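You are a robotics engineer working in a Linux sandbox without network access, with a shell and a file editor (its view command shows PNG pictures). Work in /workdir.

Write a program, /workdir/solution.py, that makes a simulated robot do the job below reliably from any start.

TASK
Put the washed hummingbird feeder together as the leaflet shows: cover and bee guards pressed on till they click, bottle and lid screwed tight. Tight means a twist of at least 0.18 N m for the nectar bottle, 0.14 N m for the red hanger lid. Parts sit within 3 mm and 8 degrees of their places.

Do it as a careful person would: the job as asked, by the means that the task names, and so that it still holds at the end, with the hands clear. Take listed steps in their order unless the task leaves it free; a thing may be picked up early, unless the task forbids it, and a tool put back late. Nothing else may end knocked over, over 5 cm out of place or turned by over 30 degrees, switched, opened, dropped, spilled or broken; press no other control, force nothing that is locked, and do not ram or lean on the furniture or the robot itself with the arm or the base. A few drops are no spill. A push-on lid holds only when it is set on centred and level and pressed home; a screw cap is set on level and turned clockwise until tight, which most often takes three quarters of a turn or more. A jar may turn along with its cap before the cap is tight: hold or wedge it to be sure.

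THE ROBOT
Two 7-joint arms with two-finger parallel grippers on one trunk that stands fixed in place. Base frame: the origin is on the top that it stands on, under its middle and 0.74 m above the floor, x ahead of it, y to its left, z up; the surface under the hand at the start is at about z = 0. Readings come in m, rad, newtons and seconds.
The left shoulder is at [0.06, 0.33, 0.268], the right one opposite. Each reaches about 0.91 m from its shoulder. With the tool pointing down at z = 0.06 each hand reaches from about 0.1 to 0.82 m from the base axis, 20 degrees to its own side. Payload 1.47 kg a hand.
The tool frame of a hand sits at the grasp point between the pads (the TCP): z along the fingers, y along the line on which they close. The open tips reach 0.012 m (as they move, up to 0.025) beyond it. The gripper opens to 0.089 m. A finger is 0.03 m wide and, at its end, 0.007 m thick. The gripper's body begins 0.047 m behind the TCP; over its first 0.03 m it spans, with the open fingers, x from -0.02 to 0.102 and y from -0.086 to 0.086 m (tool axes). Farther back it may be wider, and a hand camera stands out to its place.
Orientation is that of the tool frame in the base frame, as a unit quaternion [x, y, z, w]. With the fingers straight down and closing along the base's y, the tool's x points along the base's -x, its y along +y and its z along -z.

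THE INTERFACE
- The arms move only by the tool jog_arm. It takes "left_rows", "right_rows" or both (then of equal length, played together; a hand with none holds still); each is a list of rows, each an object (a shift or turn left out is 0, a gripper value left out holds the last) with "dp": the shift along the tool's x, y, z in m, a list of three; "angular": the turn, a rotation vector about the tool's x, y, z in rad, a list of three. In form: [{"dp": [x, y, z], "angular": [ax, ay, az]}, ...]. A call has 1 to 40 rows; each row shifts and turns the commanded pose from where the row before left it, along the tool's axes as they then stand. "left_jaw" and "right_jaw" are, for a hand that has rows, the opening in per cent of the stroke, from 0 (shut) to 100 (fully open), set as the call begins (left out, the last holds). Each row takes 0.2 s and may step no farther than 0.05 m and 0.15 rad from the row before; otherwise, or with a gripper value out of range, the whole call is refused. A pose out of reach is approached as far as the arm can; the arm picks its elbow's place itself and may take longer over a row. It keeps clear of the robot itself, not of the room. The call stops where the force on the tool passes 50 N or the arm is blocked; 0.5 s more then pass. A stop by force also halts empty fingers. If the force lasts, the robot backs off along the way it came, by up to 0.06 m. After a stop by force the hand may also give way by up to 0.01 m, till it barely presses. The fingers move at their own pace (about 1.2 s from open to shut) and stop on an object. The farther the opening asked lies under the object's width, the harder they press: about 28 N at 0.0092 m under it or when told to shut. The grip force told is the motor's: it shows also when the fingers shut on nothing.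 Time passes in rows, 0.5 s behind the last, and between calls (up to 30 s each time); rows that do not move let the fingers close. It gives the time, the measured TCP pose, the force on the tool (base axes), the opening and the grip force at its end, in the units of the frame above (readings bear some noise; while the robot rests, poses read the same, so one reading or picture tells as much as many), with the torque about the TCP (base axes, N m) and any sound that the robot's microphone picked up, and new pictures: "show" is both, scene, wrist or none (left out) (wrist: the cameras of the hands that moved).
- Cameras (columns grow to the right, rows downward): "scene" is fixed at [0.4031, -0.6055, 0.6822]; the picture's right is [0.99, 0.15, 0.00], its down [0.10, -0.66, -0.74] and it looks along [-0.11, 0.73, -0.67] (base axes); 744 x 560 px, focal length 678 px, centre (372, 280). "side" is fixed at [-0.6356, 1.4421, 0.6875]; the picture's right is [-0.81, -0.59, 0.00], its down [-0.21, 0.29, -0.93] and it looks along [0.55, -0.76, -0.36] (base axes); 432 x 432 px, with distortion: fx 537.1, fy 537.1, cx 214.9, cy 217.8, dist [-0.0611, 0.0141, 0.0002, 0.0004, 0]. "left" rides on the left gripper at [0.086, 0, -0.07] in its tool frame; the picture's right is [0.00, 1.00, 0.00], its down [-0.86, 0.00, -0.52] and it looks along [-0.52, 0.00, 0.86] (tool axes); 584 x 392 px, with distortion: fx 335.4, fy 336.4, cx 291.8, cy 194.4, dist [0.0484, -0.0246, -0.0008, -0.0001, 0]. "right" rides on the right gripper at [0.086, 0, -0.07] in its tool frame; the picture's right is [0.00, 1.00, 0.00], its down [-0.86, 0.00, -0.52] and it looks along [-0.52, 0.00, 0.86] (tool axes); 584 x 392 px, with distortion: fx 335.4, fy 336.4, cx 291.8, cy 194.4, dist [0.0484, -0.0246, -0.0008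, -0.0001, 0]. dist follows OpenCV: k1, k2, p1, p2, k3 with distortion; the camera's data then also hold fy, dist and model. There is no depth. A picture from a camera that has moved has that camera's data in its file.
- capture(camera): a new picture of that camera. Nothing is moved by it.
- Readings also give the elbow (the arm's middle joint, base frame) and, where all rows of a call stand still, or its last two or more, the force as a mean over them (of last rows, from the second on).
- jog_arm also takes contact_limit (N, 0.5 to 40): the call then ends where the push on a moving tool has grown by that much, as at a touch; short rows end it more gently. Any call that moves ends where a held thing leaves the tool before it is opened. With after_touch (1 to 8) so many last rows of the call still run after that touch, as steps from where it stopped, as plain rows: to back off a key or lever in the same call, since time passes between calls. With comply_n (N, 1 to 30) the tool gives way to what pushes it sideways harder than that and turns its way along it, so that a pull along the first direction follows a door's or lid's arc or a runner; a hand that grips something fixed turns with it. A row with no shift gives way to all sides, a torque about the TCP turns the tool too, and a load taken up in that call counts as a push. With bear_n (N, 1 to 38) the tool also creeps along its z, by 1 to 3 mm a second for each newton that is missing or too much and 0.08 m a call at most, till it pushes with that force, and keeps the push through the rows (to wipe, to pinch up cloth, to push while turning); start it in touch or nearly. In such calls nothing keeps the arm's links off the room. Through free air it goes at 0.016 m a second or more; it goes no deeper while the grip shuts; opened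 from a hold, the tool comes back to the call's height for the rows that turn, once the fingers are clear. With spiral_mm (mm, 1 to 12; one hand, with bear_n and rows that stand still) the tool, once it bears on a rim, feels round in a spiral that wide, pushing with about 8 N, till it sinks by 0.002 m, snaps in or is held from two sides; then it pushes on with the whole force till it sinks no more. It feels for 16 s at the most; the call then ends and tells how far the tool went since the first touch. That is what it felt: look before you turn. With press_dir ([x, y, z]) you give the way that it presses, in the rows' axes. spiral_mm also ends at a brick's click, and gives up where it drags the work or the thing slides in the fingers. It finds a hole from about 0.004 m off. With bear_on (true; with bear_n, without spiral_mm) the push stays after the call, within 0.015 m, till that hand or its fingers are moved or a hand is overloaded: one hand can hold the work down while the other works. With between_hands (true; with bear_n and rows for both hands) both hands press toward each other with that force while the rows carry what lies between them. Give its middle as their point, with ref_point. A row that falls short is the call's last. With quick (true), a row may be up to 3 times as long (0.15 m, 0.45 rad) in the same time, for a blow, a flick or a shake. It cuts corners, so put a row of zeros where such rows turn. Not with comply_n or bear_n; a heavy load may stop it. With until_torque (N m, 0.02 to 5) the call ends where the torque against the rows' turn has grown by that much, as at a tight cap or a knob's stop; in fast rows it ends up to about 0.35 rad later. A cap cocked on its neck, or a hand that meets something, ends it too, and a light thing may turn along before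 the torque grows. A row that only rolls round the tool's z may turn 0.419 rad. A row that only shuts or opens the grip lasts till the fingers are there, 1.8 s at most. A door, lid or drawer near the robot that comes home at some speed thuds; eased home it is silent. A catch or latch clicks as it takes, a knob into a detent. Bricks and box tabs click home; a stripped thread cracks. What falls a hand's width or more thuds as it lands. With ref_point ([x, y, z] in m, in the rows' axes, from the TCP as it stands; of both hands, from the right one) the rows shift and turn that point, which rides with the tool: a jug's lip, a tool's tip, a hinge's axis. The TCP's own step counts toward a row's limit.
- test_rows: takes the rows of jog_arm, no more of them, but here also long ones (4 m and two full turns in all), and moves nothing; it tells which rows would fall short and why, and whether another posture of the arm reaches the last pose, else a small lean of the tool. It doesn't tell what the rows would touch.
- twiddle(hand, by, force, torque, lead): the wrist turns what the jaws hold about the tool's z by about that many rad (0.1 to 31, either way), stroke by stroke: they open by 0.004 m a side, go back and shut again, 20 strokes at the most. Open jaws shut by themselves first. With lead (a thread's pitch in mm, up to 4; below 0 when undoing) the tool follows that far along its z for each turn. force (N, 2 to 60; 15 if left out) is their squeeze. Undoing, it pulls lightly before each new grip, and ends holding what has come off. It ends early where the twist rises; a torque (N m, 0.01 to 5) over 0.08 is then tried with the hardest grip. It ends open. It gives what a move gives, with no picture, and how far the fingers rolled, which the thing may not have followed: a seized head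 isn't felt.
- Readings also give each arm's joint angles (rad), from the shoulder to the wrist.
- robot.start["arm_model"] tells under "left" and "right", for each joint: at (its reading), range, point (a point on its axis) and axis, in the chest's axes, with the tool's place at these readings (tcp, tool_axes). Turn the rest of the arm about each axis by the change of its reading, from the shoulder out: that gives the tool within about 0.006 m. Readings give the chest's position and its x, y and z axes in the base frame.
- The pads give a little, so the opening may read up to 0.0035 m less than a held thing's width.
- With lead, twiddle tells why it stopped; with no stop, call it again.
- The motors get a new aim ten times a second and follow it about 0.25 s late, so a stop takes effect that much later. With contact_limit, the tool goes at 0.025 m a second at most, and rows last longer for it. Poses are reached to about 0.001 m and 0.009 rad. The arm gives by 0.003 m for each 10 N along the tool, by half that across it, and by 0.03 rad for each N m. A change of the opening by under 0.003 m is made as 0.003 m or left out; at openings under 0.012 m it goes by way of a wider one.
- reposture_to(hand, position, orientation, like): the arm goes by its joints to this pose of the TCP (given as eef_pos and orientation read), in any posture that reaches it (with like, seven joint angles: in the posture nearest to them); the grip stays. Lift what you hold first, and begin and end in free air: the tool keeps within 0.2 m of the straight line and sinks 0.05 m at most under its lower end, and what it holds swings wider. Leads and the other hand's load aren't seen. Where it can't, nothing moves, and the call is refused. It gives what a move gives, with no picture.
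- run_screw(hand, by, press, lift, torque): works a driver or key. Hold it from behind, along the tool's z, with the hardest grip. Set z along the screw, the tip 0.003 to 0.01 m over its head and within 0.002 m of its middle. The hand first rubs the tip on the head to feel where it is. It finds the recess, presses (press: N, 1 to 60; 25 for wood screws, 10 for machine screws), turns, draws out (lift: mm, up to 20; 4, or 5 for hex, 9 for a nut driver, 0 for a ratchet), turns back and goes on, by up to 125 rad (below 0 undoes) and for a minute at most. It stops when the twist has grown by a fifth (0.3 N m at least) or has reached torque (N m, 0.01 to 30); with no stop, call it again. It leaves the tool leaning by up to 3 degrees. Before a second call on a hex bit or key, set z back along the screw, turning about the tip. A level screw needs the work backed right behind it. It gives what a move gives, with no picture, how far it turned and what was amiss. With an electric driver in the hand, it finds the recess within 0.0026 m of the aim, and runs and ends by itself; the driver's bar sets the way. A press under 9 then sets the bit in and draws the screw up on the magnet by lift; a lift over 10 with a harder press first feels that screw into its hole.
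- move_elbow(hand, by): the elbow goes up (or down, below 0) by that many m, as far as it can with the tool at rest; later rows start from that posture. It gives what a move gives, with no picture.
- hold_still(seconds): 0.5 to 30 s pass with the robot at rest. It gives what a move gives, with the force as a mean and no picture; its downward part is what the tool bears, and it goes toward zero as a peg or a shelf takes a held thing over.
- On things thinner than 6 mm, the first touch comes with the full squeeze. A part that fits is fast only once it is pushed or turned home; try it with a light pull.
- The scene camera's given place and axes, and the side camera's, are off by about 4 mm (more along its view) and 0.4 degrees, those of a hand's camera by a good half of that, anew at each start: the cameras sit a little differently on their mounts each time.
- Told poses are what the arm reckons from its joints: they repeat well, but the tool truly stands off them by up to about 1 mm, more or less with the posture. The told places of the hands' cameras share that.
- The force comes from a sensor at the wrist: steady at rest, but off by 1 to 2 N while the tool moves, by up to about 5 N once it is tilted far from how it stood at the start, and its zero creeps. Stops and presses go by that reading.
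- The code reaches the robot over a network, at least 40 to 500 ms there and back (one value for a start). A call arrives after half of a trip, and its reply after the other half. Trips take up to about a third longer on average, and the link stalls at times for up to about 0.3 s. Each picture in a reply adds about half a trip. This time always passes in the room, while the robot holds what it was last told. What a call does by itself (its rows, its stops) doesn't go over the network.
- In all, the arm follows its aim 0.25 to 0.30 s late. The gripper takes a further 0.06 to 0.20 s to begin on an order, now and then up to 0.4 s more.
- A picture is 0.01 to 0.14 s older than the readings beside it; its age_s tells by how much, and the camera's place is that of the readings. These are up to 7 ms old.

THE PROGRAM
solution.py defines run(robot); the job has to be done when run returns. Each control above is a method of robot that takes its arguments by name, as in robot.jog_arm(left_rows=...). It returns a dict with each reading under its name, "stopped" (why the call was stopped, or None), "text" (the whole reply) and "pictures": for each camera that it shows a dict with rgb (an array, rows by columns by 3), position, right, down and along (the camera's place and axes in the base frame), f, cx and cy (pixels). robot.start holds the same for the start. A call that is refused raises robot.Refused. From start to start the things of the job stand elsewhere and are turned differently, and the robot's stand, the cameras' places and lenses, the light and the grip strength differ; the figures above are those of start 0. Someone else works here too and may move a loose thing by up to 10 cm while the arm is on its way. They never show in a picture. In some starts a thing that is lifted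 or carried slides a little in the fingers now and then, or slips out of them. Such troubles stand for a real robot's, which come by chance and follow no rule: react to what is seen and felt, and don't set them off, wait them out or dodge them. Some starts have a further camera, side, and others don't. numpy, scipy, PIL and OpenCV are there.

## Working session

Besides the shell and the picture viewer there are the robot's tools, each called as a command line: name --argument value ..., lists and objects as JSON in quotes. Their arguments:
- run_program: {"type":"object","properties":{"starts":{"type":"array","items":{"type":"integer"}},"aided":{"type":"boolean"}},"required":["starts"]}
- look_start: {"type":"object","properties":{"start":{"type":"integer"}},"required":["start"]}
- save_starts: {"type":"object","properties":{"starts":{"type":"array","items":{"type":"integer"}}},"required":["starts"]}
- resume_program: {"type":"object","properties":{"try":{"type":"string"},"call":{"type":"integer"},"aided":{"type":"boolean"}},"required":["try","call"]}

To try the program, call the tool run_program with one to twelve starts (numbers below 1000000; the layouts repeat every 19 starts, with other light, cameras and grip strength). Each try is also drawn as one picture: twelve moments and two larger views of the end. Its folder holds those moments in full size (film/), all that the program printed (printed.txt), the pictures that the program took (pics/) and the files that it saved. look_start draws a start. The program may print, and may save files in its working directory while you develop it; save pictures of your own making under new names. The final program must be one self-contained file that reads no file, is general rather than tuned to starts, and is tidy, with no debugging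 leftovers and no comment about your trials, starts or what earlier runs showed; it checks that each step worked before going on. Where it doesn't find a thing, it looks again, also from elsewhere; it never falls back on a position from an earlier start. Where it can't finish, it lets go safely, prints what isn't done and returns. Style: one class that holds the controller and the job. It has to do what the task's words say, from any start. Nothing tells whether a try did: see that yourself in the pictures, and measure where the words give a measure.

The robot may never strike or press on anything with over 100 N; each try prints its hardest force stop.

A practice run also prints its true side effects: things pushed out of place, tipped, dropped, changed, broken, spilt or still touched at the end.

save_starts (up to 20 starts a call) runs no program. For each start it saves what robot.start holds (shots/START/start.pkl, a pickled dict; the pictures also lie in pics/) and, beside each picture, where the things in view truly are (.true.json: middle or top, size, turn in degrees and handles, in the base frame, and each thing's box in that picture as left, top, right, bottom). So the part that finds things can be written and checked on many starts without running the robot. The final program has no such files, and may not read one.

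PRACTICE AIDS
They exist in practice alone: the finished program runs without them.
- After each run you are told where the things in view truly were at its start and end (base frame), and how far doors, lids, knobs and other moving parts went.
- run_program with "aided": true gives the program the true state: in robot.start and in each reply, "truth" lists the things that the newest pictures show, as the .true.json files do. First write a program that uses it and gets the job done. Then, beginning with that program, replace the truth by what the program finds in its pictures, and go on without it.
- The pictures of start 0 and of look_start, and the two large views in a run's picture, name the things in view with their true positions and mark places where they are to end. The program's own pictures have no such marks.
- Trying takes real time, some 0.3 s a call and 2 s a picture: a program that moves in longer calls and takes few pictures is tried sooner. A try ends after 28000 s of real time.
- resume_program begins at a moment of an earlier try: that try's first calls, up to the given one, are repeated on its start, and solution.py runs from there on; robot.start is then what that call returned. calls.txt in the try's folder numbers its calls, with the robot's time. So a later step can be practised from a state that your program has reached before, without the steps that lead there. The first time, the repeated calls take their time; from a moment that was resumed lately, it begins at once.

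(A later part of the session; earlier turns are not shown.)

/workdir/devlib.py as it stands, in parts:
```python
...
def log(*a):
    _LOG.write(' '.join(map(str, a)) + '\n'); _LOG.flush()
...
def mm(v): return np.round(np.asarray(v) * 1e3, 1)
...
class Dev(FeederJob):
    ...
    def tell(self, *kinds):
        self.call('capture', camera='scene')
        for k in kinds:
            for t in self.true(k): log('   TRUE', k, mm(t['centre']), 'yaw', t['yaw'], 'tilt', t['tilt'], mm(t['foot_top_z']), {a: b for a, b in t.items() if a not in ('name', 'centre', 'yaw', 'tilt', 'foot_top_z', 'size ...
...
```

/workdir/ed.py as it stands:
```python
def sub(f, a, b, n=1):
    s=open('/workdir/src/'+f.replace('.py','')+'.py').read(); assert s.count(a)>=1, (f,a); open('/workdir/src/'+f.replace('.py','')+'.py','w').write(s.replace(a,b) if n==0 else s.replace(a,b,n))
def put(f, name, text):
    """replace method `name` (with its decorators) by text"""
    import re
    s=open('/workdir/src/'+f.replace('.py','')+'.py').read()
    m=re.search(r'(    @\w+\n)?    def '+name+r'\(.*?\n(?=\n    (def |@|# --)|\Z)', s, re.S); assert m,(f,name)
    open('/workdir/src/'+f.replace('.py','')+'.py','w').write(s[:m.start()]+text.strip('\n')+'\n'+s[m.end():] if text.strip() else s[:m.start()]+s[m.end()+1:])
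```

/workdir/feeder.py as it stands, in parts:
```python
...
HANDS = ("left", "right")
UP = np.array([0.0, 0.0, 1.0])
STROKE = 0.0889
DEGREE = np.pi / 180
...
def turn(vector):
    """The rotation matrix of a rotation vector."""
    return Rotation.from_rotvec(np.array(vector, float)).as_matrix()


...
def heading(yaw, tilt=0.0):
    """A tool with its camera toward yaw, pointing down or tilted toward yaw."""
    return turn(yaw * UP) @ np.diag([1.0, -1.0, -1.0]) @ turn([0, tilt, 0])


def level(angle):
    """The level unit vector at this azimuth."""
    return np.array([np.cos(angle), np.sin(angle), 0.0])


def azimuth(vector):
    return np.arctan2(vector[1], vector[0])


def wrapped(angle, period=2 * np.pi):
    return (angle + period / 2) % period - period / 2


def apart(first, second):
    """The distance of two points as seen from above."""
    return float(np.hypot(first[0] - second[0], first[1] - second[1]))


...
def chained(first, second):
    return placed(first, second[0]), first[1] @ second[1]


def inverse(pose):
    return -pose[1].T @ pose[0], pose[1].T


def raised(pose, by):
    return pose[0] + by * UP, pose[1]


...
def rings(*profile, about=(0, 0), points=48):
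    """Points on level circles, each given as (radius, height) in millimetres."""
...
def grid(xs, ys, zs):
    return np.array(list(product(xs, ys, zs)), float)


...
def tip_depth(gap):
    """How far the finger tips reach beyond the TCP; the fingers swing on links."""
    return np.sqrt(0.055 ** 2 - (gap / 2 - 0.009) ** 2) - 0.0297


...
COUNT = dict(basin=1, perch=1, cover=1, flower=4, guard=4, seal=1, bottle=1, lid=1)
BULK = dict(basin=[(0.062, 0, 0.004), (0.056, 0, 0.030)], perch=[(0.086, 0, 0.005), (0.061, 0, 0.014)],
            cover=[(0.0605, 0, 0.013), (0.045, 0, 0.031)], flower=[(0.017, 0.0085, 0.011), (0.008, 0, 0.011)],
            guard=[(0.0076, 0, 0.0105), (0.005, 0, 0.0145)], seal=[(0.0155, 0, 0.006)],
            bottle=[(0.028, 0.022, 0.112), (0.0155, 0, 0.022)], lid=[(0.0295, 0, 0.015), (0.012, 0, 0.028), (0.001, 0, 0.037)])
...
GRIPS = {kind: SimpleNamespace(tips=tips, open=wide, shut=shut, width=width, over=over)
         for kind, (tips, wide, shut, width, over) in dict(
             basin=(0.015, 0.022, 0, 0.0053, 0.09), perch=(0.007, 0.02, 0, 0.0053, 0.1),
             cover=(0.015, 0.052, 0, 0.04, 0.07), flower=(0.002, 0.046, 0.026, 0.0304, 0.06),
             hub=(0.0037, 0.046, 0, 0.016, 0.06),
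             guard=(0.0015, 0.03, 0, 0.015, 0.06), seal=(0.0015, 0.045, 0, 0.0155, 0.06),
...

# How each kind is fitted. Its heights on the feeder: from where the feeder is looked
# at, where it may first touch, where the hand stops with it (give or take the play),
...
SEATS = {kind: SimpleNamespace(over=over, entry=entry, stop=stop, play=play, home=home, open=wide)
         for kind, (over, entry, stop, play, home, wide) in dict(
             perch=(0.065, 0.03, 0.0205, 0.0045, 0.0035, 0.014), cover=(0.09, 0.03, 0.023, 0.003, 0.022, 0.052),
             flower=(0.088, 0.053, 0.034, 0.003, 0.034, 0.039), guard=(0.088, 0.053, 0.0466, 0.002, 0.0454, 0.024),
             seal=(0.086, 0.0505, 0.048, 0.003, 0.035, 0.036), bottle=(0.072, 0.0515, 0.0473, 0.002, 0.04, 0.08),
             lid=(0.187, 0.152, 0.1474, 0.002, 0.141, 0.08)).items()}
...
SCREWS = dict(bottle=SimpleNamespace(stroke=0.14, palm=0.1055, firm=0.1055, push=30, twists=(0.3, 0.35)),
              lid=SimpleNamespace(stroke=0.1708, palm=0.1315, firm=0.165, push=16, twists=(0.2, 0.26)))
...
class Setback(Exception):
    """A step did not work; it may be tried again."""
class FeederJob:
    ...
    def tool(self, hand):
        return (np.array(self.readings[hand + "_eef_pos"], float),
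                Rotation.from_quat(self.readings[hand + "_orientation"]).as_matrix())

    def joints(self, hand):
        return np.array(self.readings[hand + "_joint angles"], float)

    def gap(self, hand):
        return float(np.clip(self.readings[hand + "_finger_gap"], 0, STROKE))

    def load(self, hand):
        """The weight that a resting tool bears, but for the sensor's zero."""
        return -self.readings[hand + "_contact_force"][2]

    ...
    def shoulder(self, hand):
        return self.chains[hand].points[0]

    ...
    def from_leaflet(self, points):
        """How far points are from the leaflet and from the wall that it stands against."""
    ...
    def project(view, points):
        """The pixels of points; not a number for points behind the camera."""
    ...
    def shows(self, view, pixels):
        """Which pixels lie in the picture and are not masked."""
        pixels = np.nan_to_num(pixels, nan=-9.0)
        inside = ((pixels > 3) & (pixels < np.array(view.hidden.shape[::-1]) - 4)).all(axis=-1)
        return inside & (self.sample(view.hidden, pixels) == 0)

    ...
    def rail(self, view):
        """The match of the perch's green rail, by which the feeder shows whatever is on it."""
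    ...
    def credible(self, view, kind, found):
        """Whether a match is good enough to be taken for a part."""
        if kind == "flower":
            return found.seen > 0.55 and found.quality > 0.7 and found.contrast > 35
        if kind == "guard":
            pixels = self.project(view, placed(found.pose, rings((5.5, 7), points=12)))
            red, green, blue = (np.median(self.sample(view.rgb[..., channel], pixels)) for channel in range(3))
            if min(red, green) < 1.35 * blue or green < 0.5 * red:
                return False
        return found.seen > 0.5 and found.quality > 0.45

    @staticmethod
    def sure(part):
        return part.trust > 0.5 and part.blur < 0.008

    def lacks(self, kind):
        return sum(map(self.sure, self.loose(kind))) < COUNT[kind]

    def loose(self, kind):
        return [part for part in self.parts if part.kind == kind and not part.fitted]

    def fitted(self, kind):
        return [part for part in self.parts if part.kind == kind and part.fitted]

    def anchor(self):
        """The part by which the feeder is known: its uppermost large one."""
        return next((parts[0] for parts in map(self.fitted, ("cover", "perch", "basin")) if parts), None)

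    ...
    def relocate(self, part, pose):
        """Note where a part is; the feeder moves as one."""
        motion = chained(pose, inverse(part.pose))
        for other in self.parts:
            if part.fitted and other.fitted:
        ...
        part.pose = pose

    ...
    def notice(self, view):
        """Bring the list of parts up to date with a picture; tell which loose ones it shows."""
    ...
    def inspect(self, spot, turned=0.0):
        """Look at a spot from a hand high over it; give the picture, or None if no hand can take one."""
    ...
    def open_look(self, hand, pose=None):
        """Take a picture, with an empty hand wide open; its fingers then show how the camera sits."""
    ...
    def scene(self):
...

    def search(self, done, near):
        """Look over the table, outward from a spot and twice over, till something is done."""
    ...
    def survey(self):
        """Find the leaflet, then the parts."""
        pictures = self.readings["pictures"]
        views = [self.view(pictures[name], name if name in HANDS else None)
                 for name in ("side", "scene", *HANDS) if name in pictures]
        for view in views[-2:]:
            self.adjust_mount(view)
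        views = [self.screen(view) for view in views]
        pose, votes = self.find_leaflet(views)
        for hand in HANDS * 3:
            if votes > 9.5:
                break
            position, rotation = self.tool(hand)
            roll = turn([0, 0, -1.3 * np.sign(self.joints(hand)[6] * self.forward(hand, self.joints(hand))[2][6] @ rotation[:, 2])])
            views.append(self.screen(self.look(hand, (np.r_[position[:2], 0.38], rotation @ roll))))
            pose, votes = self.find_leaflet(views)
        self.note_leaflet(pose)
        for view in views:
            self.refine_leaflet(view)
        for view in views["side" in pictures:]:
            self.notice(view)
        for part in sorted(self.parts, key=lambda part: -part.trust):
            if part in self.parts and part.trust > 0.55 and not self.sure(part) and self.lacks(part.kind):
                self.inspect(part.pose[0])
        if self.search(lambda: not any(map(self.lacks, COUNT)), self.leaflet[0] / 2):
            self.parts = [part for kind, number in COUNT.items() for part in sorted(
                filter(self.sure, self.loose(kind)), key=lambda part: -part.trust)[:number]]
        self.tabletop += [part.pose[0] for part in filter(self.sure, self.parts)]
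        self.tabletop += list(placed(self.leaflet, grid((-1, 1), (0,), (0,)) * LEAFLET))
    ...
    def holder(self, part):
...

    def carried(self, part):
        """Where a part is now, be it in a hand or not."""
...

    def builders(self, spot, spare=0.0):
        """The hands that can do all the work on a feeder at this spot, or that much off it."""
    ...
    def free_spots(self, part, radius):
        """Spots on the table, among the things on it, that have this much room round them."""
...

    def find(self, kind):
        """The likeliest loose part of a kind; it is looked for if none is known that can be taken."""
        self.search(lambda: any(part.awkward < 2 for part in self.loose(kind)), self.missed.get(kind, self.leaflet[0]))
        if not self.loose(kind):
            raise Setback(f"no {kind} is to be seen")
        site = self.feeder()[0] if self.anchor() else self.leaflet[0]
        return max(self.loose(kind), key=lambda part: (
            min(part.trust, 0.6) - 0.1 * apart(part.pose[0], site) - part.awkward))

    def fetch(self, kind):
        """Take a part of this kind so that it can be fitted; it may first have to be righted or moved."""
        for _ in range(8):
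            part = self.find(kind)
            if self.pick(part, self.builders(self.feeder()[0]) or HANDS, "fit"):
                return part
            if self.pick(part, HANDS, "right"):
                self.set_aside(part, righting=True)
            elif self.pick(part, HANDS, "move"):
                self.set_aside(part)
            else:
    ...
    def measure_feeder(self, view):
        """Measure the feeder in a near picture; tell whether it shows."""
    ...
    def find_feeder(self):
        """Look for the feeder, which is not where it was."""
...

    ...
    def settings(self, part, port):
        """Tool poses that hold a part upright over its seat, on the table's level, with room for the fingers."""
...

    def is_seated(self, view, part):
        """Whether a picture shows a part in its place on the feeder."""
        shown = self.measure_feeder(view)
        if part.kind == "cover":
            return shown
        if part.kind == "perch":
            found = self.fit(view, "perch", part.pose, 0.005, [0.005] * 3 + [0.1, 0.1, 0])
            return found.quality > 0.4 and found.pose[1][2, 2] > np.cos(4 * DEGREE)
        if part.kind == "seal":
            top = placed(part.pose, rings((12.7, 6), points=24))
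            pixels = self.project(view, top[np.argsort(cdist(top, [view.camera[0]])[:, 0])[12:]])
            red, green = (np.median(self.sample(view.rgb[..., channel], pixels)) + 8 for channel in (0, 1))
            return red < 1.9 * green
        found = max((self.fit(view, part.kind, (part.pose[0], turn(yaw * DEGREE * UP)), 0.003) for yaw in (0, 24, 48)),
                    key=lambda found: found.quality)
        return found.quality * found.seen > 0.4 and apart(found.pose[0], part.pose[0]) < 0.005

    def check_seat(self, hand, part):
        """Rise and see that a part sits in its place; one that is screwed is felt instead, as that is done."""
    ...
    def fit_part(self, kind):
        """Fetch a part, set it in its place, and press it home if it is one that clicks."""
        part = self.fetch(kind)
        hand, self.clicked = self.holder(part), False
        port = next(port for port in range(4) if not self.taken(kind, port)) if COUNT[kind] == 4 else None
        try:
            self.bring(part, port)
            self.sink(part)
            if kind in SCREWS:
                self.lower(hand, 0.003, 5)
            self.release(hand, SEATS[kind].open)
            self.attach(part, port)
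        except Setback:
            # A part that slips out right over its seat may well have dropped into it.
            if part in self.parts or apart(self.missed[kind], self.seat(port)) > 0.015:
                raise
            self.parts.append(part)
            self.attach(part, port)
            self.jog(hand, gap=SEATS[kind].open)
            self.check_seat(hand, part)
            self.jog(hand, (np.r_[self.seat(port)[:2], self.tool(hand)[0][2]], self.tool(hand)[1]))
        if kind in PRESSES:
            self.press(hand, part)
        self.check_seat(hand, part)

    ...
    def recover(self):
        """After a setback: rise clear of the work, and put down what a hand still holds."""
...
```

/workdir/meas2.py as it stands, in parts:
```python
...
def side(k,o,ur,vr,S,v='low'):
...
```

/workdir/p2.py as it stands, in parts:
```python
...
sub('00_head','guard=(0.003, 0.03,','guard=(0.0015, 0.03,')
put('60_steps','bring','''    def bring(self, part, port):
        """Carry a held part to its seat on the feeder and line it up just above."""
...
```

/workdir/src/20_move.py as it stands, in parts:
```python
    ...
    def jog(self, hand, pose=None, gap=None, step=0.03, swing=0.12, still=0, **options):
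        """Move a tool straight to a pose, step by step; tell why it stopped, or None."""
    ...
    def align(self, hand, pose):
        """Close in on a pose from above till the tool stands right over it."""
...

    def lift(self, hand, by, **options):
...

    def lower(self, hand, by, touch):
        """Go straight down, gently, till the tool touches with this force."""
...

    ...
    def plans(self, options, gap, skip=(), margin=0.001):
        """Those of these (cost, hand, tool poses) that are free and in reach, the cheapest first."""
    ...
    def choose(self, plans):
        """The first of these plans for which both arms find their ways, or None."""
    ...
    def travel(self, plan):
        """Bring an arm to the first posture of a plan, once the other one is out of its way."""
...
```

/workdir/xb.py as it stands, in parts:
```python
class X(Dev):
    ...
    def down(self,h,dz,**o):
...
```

```bash
cd /workdir && cat > p.py <<'E'
from ed import *
sub('40_find','''        return found.seen > 0.5 and found.quality > 0.45
''','''        return found.seen > 0.5 and found.quality > (0.45 if kind in ("basin", "perch", "cover") else 0.56)
''')
put('40_find','lacks','''    def lacks(self, kind):
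        """Whether any part of this kind is not accounted for, or cannot be taken where it is."""
        return sum(part.kind == kind and (part.fitted or self.sure(part) and part.awkward < 2)
                   for part in self.parts) < COUNT[kind]
''')
put('40_find','search','''    def search(self, done, near, within=2.0):
        """Look over the table, twice if need be, till something is done: first where a missing
        part seems to be, then outward from a spot."""
        if not done():
            self.notice(self.scene())
        for turned in (0.0, 1.2):
            spots = grid(np.arange(0, 0.95, 0.07), np.arange(-0.84, 0.85, 0.07), (0.01,))
            reach = cdist(spots[:, :2], [self.shoulder(hand)[:2] for hand in HANDS]).min(axis=1)
            spots = spots[(reach > 0.08) & (reach < 0.9) & (self.from_leaflet(spots) > 0.01)
                          & (np.linalg.norm(spots - near, axis=1) < within)]
            while len(spots) and not done():
                leads = [part.pose[0] for part in sorted(self.parts, key=lambda part: -part.trust)
                         if self.lacks(part.kind) and not self.sure(part) and cdist([part.pose[0]], spots).min() < 0.06]
                first = leads[0] if leads else spots[np.argmin(np.linalg.norm(spots - near, axis=1))]
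                distances = np.linalg.norm(spots - first, axis=1)
                view = self.inspect(first if leads else spots[distances < 0.18].mean(axis=0), turned)
                unseen = distances > 0.08
                if view is not None:
                    patches = self.project(view, spots[:, None] + rings((30, 0), points=4))
                    unseen &= ~self.shows(view, patches).all(axis=1)
                    if not done():
                        self.notice(self.scene())
                spots = spots[unseen]
        return done()
''')
sub('40_find','''        for part in sorted(self.parts, key=lambda part: -part.trust):
            if part in self.parts and part.trust > 0.55 and not self.sure(part) and self.lacks(part.kind):
                self.inspect(part.pose[0])
''','')
put('50_hold','find','''    def find(self, kind):
        """The likeliest loose part of a kind. Any that is missing is looked for, on the feeder too."""
        def complete():
            return not self.lacks(kind)

        near = self.missed.get(kind, self.leaflet[0])
        for diagonal in (0, 1) if self.fitted("cover") else ():
            if self.search(complete, near, 0.3 if apart(near, self.seat()) < 0.2 else 2.0):
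                break
            before = self.seat()
            self.shed(diagonal)
            near = (before + self.seat()) / 2
        self.search(complete, near)
        if not self.loose(kind):
            raise Setback(f"no {kind} is to be seen")
        site = self.seat() if self.anchor() else self.leaflet[0]
        return max(self.loose(kind), key=lambda part: (
            min(part.trust, 0.6) - 0.1 * apart(part.pose[0], site) - part.awkward))
''')
sub('60_steps','''    def is_seated(self''','''    def shedding(self, diagonal):
        """Plans that take the feeder by its socket, between the ports, carry it to a free spot and
        tip it to either side. Once the bottle is on, it is taken by that and only carried."""
        feeder, tall = [part for part in self.parts if part.fitted], bool(self.fitted("bottle"))
        height = SCREWS["bottle"].stroke if tall else SOCKET.tips + tip_depth(SOCKET.width)
        here, own = self.seat(), azimuth(self.feeder()[1][:, 0]) + (diagonal + 0.5) * np.pi / 2
        spots = sorted(self.free_spots(self.anchor(), 0.1), key=lambda spot: apart(spot, here))
        for spot in [*islice((spot for spot in spots[::3] if self.builders(spot, 0.03)), 8), here]:
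            options = []
            for hand, flip, yaw in product(HANDS, (0, np.pi), np.arange(0, 360, 45) * DEGREE):
                start, end = (here + height * UP, heading(own + flip)), (spot + height * UP, heading(yaw))
                poses = [raised(start, 0.1), start, *((position + 0.08 * UP, heading(angle)) for position, angle in zip(
                    np.linspace(start[0], end[0], 3), own + flip + np.linspace(0, wrapped(yaw - own - flip), 3)))]
                for angle in [0] if tall else np.array([0, 1, 2, 3, 2, 1, 0, -1, -2, -3, -2, -1, 0]) * TIPPING / 3:
                    pivot = spot + BULK["perch"][0][0] * np.sign(angle) * end[1][:, 1]
                    rotation = turn(angle * np.cross(UP, end[1][:, 1]))
                    poses.append(chained((pivot + 0.006 * UP, rotation), (end[0] - pivot, end[1])))
                options.append((abs(wrapped(yaw - own - flip)), hand, poses))
            yield from self.plans(options, 0.08 if tall else SOCKET.open, feeder)

    def shed(self, diagonal):
        """Free any part that has fallen onto the feeder or in behind its rail."""
        grip = GRIPS["bottle"] if self.fitted("bottle") else SOCKET
        plan = self.choose(self.shedding(diagonal))
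        if plan is None:
            return
        hand, before, (over, hold, *way) = plan.hand, self.feeder(), plan.poses
        self.travel(plan)
        if not self.measure_feeder(self.open_look(hand, over)):
            return self.find_feeder()
        hold = chained(self.feeder(), chained(inverse(before), hold))
        self.jog(hand, gap=grip.open)
        self.align(hand, raised(hold, 0.03))
        self.lower(hand, 0.03, 4)
        self.jog(hand, gap=0)
        for pose in way:
            if abs(self.gap(hand) - grip.width) > 0.003 or self.jog(hand, pose, step=0.015, swing=0.08, still=3):
                break
        else:
            self.lower(hand, 0.012, 4)
            shift = chained(way[-1], inverse(raised(hold, 0.006)))
            self.relocate(self.anchor(), chained(shift, self.anchor().pose))
        self.jog(hand, gap=grip.open)
        self.lift(hand, 0.1, step=0.015)
        if not self.measure_feeder(self.open_look(hand)):
            self.find_feeder()
        for part in self.parts:
            part.awkward = 0

    def pat(self, hand):
        """Press with the shut finger tips on the socket, so that a seal that leans in it lies down."""
        self.jog(hand, gap=0)
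        yaw = azimuth(self.tool(hand)[1][:, 0])
        for turned in (0, -np.sign(self.joints(hand)[6]) * 1.0):
            self.jog(hand, (self.seat() + 0.1 * UP, heading(yaw + turned)))
            self.lower(hand, 0.03, 5)
            self.lift(hand, 0.02)

    def is_seated(self''')
sub('00_head','''# How each kind is fitted.''','''# The grip on the cover's socket, above the flowers, and how far the feeder is tipped by it.
SOCKET = SimpleNamespace(tips=0.0457, open=0.05, width=0.04)
TIPPING = 54 * DEGREE

# How each kind is fitted.''')
sub('60_steps','''            self.jog(hand, gap=SEATS[kind].open)
            self.check_seat(hand, part)
''','''            if kind == "seal":
                self.pat(hand)
            self.jog(hand, gap=SEATS[kind].open)
            self.check_seat(hand, part)
''')
E
python3 p.py
cat > xi.py <<'E'
import json
class Inj(Run):
    drops = []; stop_after = None
    def steps_left(self):
        s = super().steps_left()
        if self.stop_after and len(self.fitted(self.stop_after)) == COUNT[self.stop_after]: return []
        return s
    def shed(self, d):
        log('## SHED', d); super().shed(d); self.tell(*[k for k in COUNT if k in self.missed], 'cover')
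    def bring(self, part, port):
        if not (self.drops and self.drops[0][0] == part.kind): return super().bring(part, port)
        kind, r, ang, *z = self.drops.pop(0)
        hand, seat = self.holder(part), SEATS[part.kind]
        feeder = [o for o in self.parts if o.fitted]
        off = r * 1e-3 * level(azimuth(self.seat(port) - self.seat() if port is not None else self.feeder()[1][:, 0]) + ang * DEGREE) + self.seat() - self.seat(port)
        plan = self.choose(self.plans([(0, hand, [(t[0] + off + (seat.over + (z[0] * 1e-3 if z else 0)) * UP, t[1])]) for t in self.settings(part, port)], seat.open, feeder))
        self.travel(plan); self.jog(hand, plan.poses[0])
        log('## DROP', kind, r, ang, mm(self.seat()))
        self.robot.jog_arm(**{hand + '_rows': [dict(dp=[0, 0, 0])], hand + '_jaw': min(100, (part.grip.width + .014) / STROKE * 100)})
        self.robot.jog_arm(**{hand + '_rows': [dict(dp=[0, 0, 0])] * 4}); self.n += 2
        self.tell(kind)
        self.jog(hand, gap=0)
        raise Setback('drop did not register')
def run(robot):
    cfg = json.load(open('/workdir/inj.json')); t0 = time.process_time()
    if 'arm_model' in robot.start and robot.start['time'] < 1:
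        j = Inj(robot); j.truth = robot.start.get('truth')
        L = [t for t in j.truth if t['name'] == 'leaflet'][0]['centre']
        c = min(cfg['starts'], key=lambda c: apart(c['leaflet'], L))
    else:
        S = [(c, pickle.load(open('/workdir/runs/' + c['state'] + '.pkl', 'rb'))) for c in cfg['resumes']]
        c, d = min(S, key=lambda s: abs(s[1]['readings']['time'] - robot.start['time']))
        j = Inj.__new__(Inj); j.barred = {h: [] for h in HANDS}; j.grips_tried = []
        vars(j).update(d); j.robot = robot; j.numbers = count(1000); j.readings.update(robot.start); j.aims = {}
        j.recover()
    j.drops, j.stop_after = c['drops'], c.get('stop')
    try: j.run()
    except Exception: log(traceback.format_exc()); raise
    finally: log('cpu', time.process_time() - t0)
E
cat build.sh; ls runs/026*/state*; head -3 runs/026_start202/calls.txt; sed -n 372,376p runs/026_start202/calls.txt | cut -c1-200
```

```text
#!/bin/sh
# build.sh            -> final solution.py ; build.sh tail.py -> dev version
cd /workdir; cat src/[0-8]*.py > feeder.py; cat feeder.py dev.py > devlib.py
if [ -n "$1" ]; then cat devlib.py "$@" > solution.py; else cat feeder.py src/9*.py > solution.py; fi
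python3 -c "import ast;ast.parse(open('/workdir/solution.py').read())"
runs/026_start18/state138.pkl
runs/026_start18/state142.pkl
runs/026_start18/state261.pkl
runs/026_start18/state311.pkl
runs/026_start18/state457.pkl
runs/026_start18/state524.pkl
runs/026_start201/state065.pkl
runs/026_start201/state209.pkl
runs/026_start201/state355.pkl
runs/026_start201/state501.pkl
runs/026_start202/state373.pkl
runs/026_start202/state379.pkl
runs/026_start202/state545.pkl
runs/026_start203/state073.pkl
runs/026_start203/state157.pkl
runs/026_start203/state192.pkl
runs/026_start203/state355.pkl
runs/026_start203/state382.pkl
runs/026_start203/state531.pkl
runs/026_start204/state092.pkl
runs/026_start204/state436.pkl
runs/026_start205/state444.pkl
runs/026_start206/state244.pkl
runs/026_start206/state354.pkl
runs/026_start206/state382.pkl
runs/026_start206/state389.pkl
runs/026_start206/state391.pkl
runs/026_start206/state392.pkl
runs/026_start206/state393.pkl
runs/026_start207/state044.pkl
runs/026_start207/state047.pkl
runs/026_start207/state410.pkl
runs/026_start208/state163.pkl
runs/026_start208/state241.pkl
runs/026_start208/state248.pkl
runs/026_start208/state258.pkl
runs/026_start208/state294.pkl
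runs/026_start208/state320.pkl
runs/026_start208/state536.pkl
runs/026_start208/state675.pkl
runs/026_start209/state387.pkl
runs/026_start210/state035.pkl
runs/026_start210/state264.pkl
runs/026_start210/state444.pkl
runs/026_start211/state436.pkl
1 5.9 s capture
2 11.5 s reposture_to
3 13.6 s reposture_to
372 832.7 s jog_arm
373 835.4 s jog_arm
374 837.4 s reposture_to
375 838.5 s jog_arm
376 840.7 s jog_arm
```

```bash
cd /workdir && wc -l src/* && cat build.sh
```

```text
   284 src/00_head.py
   102 src/10_arm.py
    91 src/15_room.py
   195 src/20_move.py
   230 src/30_see.py
   292 src/40_find.py
   265 src/50_hold.py
   400 src/60_steps.py
     2 src/90_run.py
  1861 total
#!/bin/sh
# build.sh            -> final solution.py ; build.sh tail.py -> dev version
cd /workdir; cat src/[0-8]*.py > feeder.py; cat feeder.py dev.py > devlib.py
if [ -n "$1" ]; then cat devlib.py "$@" > solution.py; else cat feeder.py src/9*.py > solution.py; fi
python3 -c "import ast;ast.parse(open('/workdir/solution.py').read())"
```

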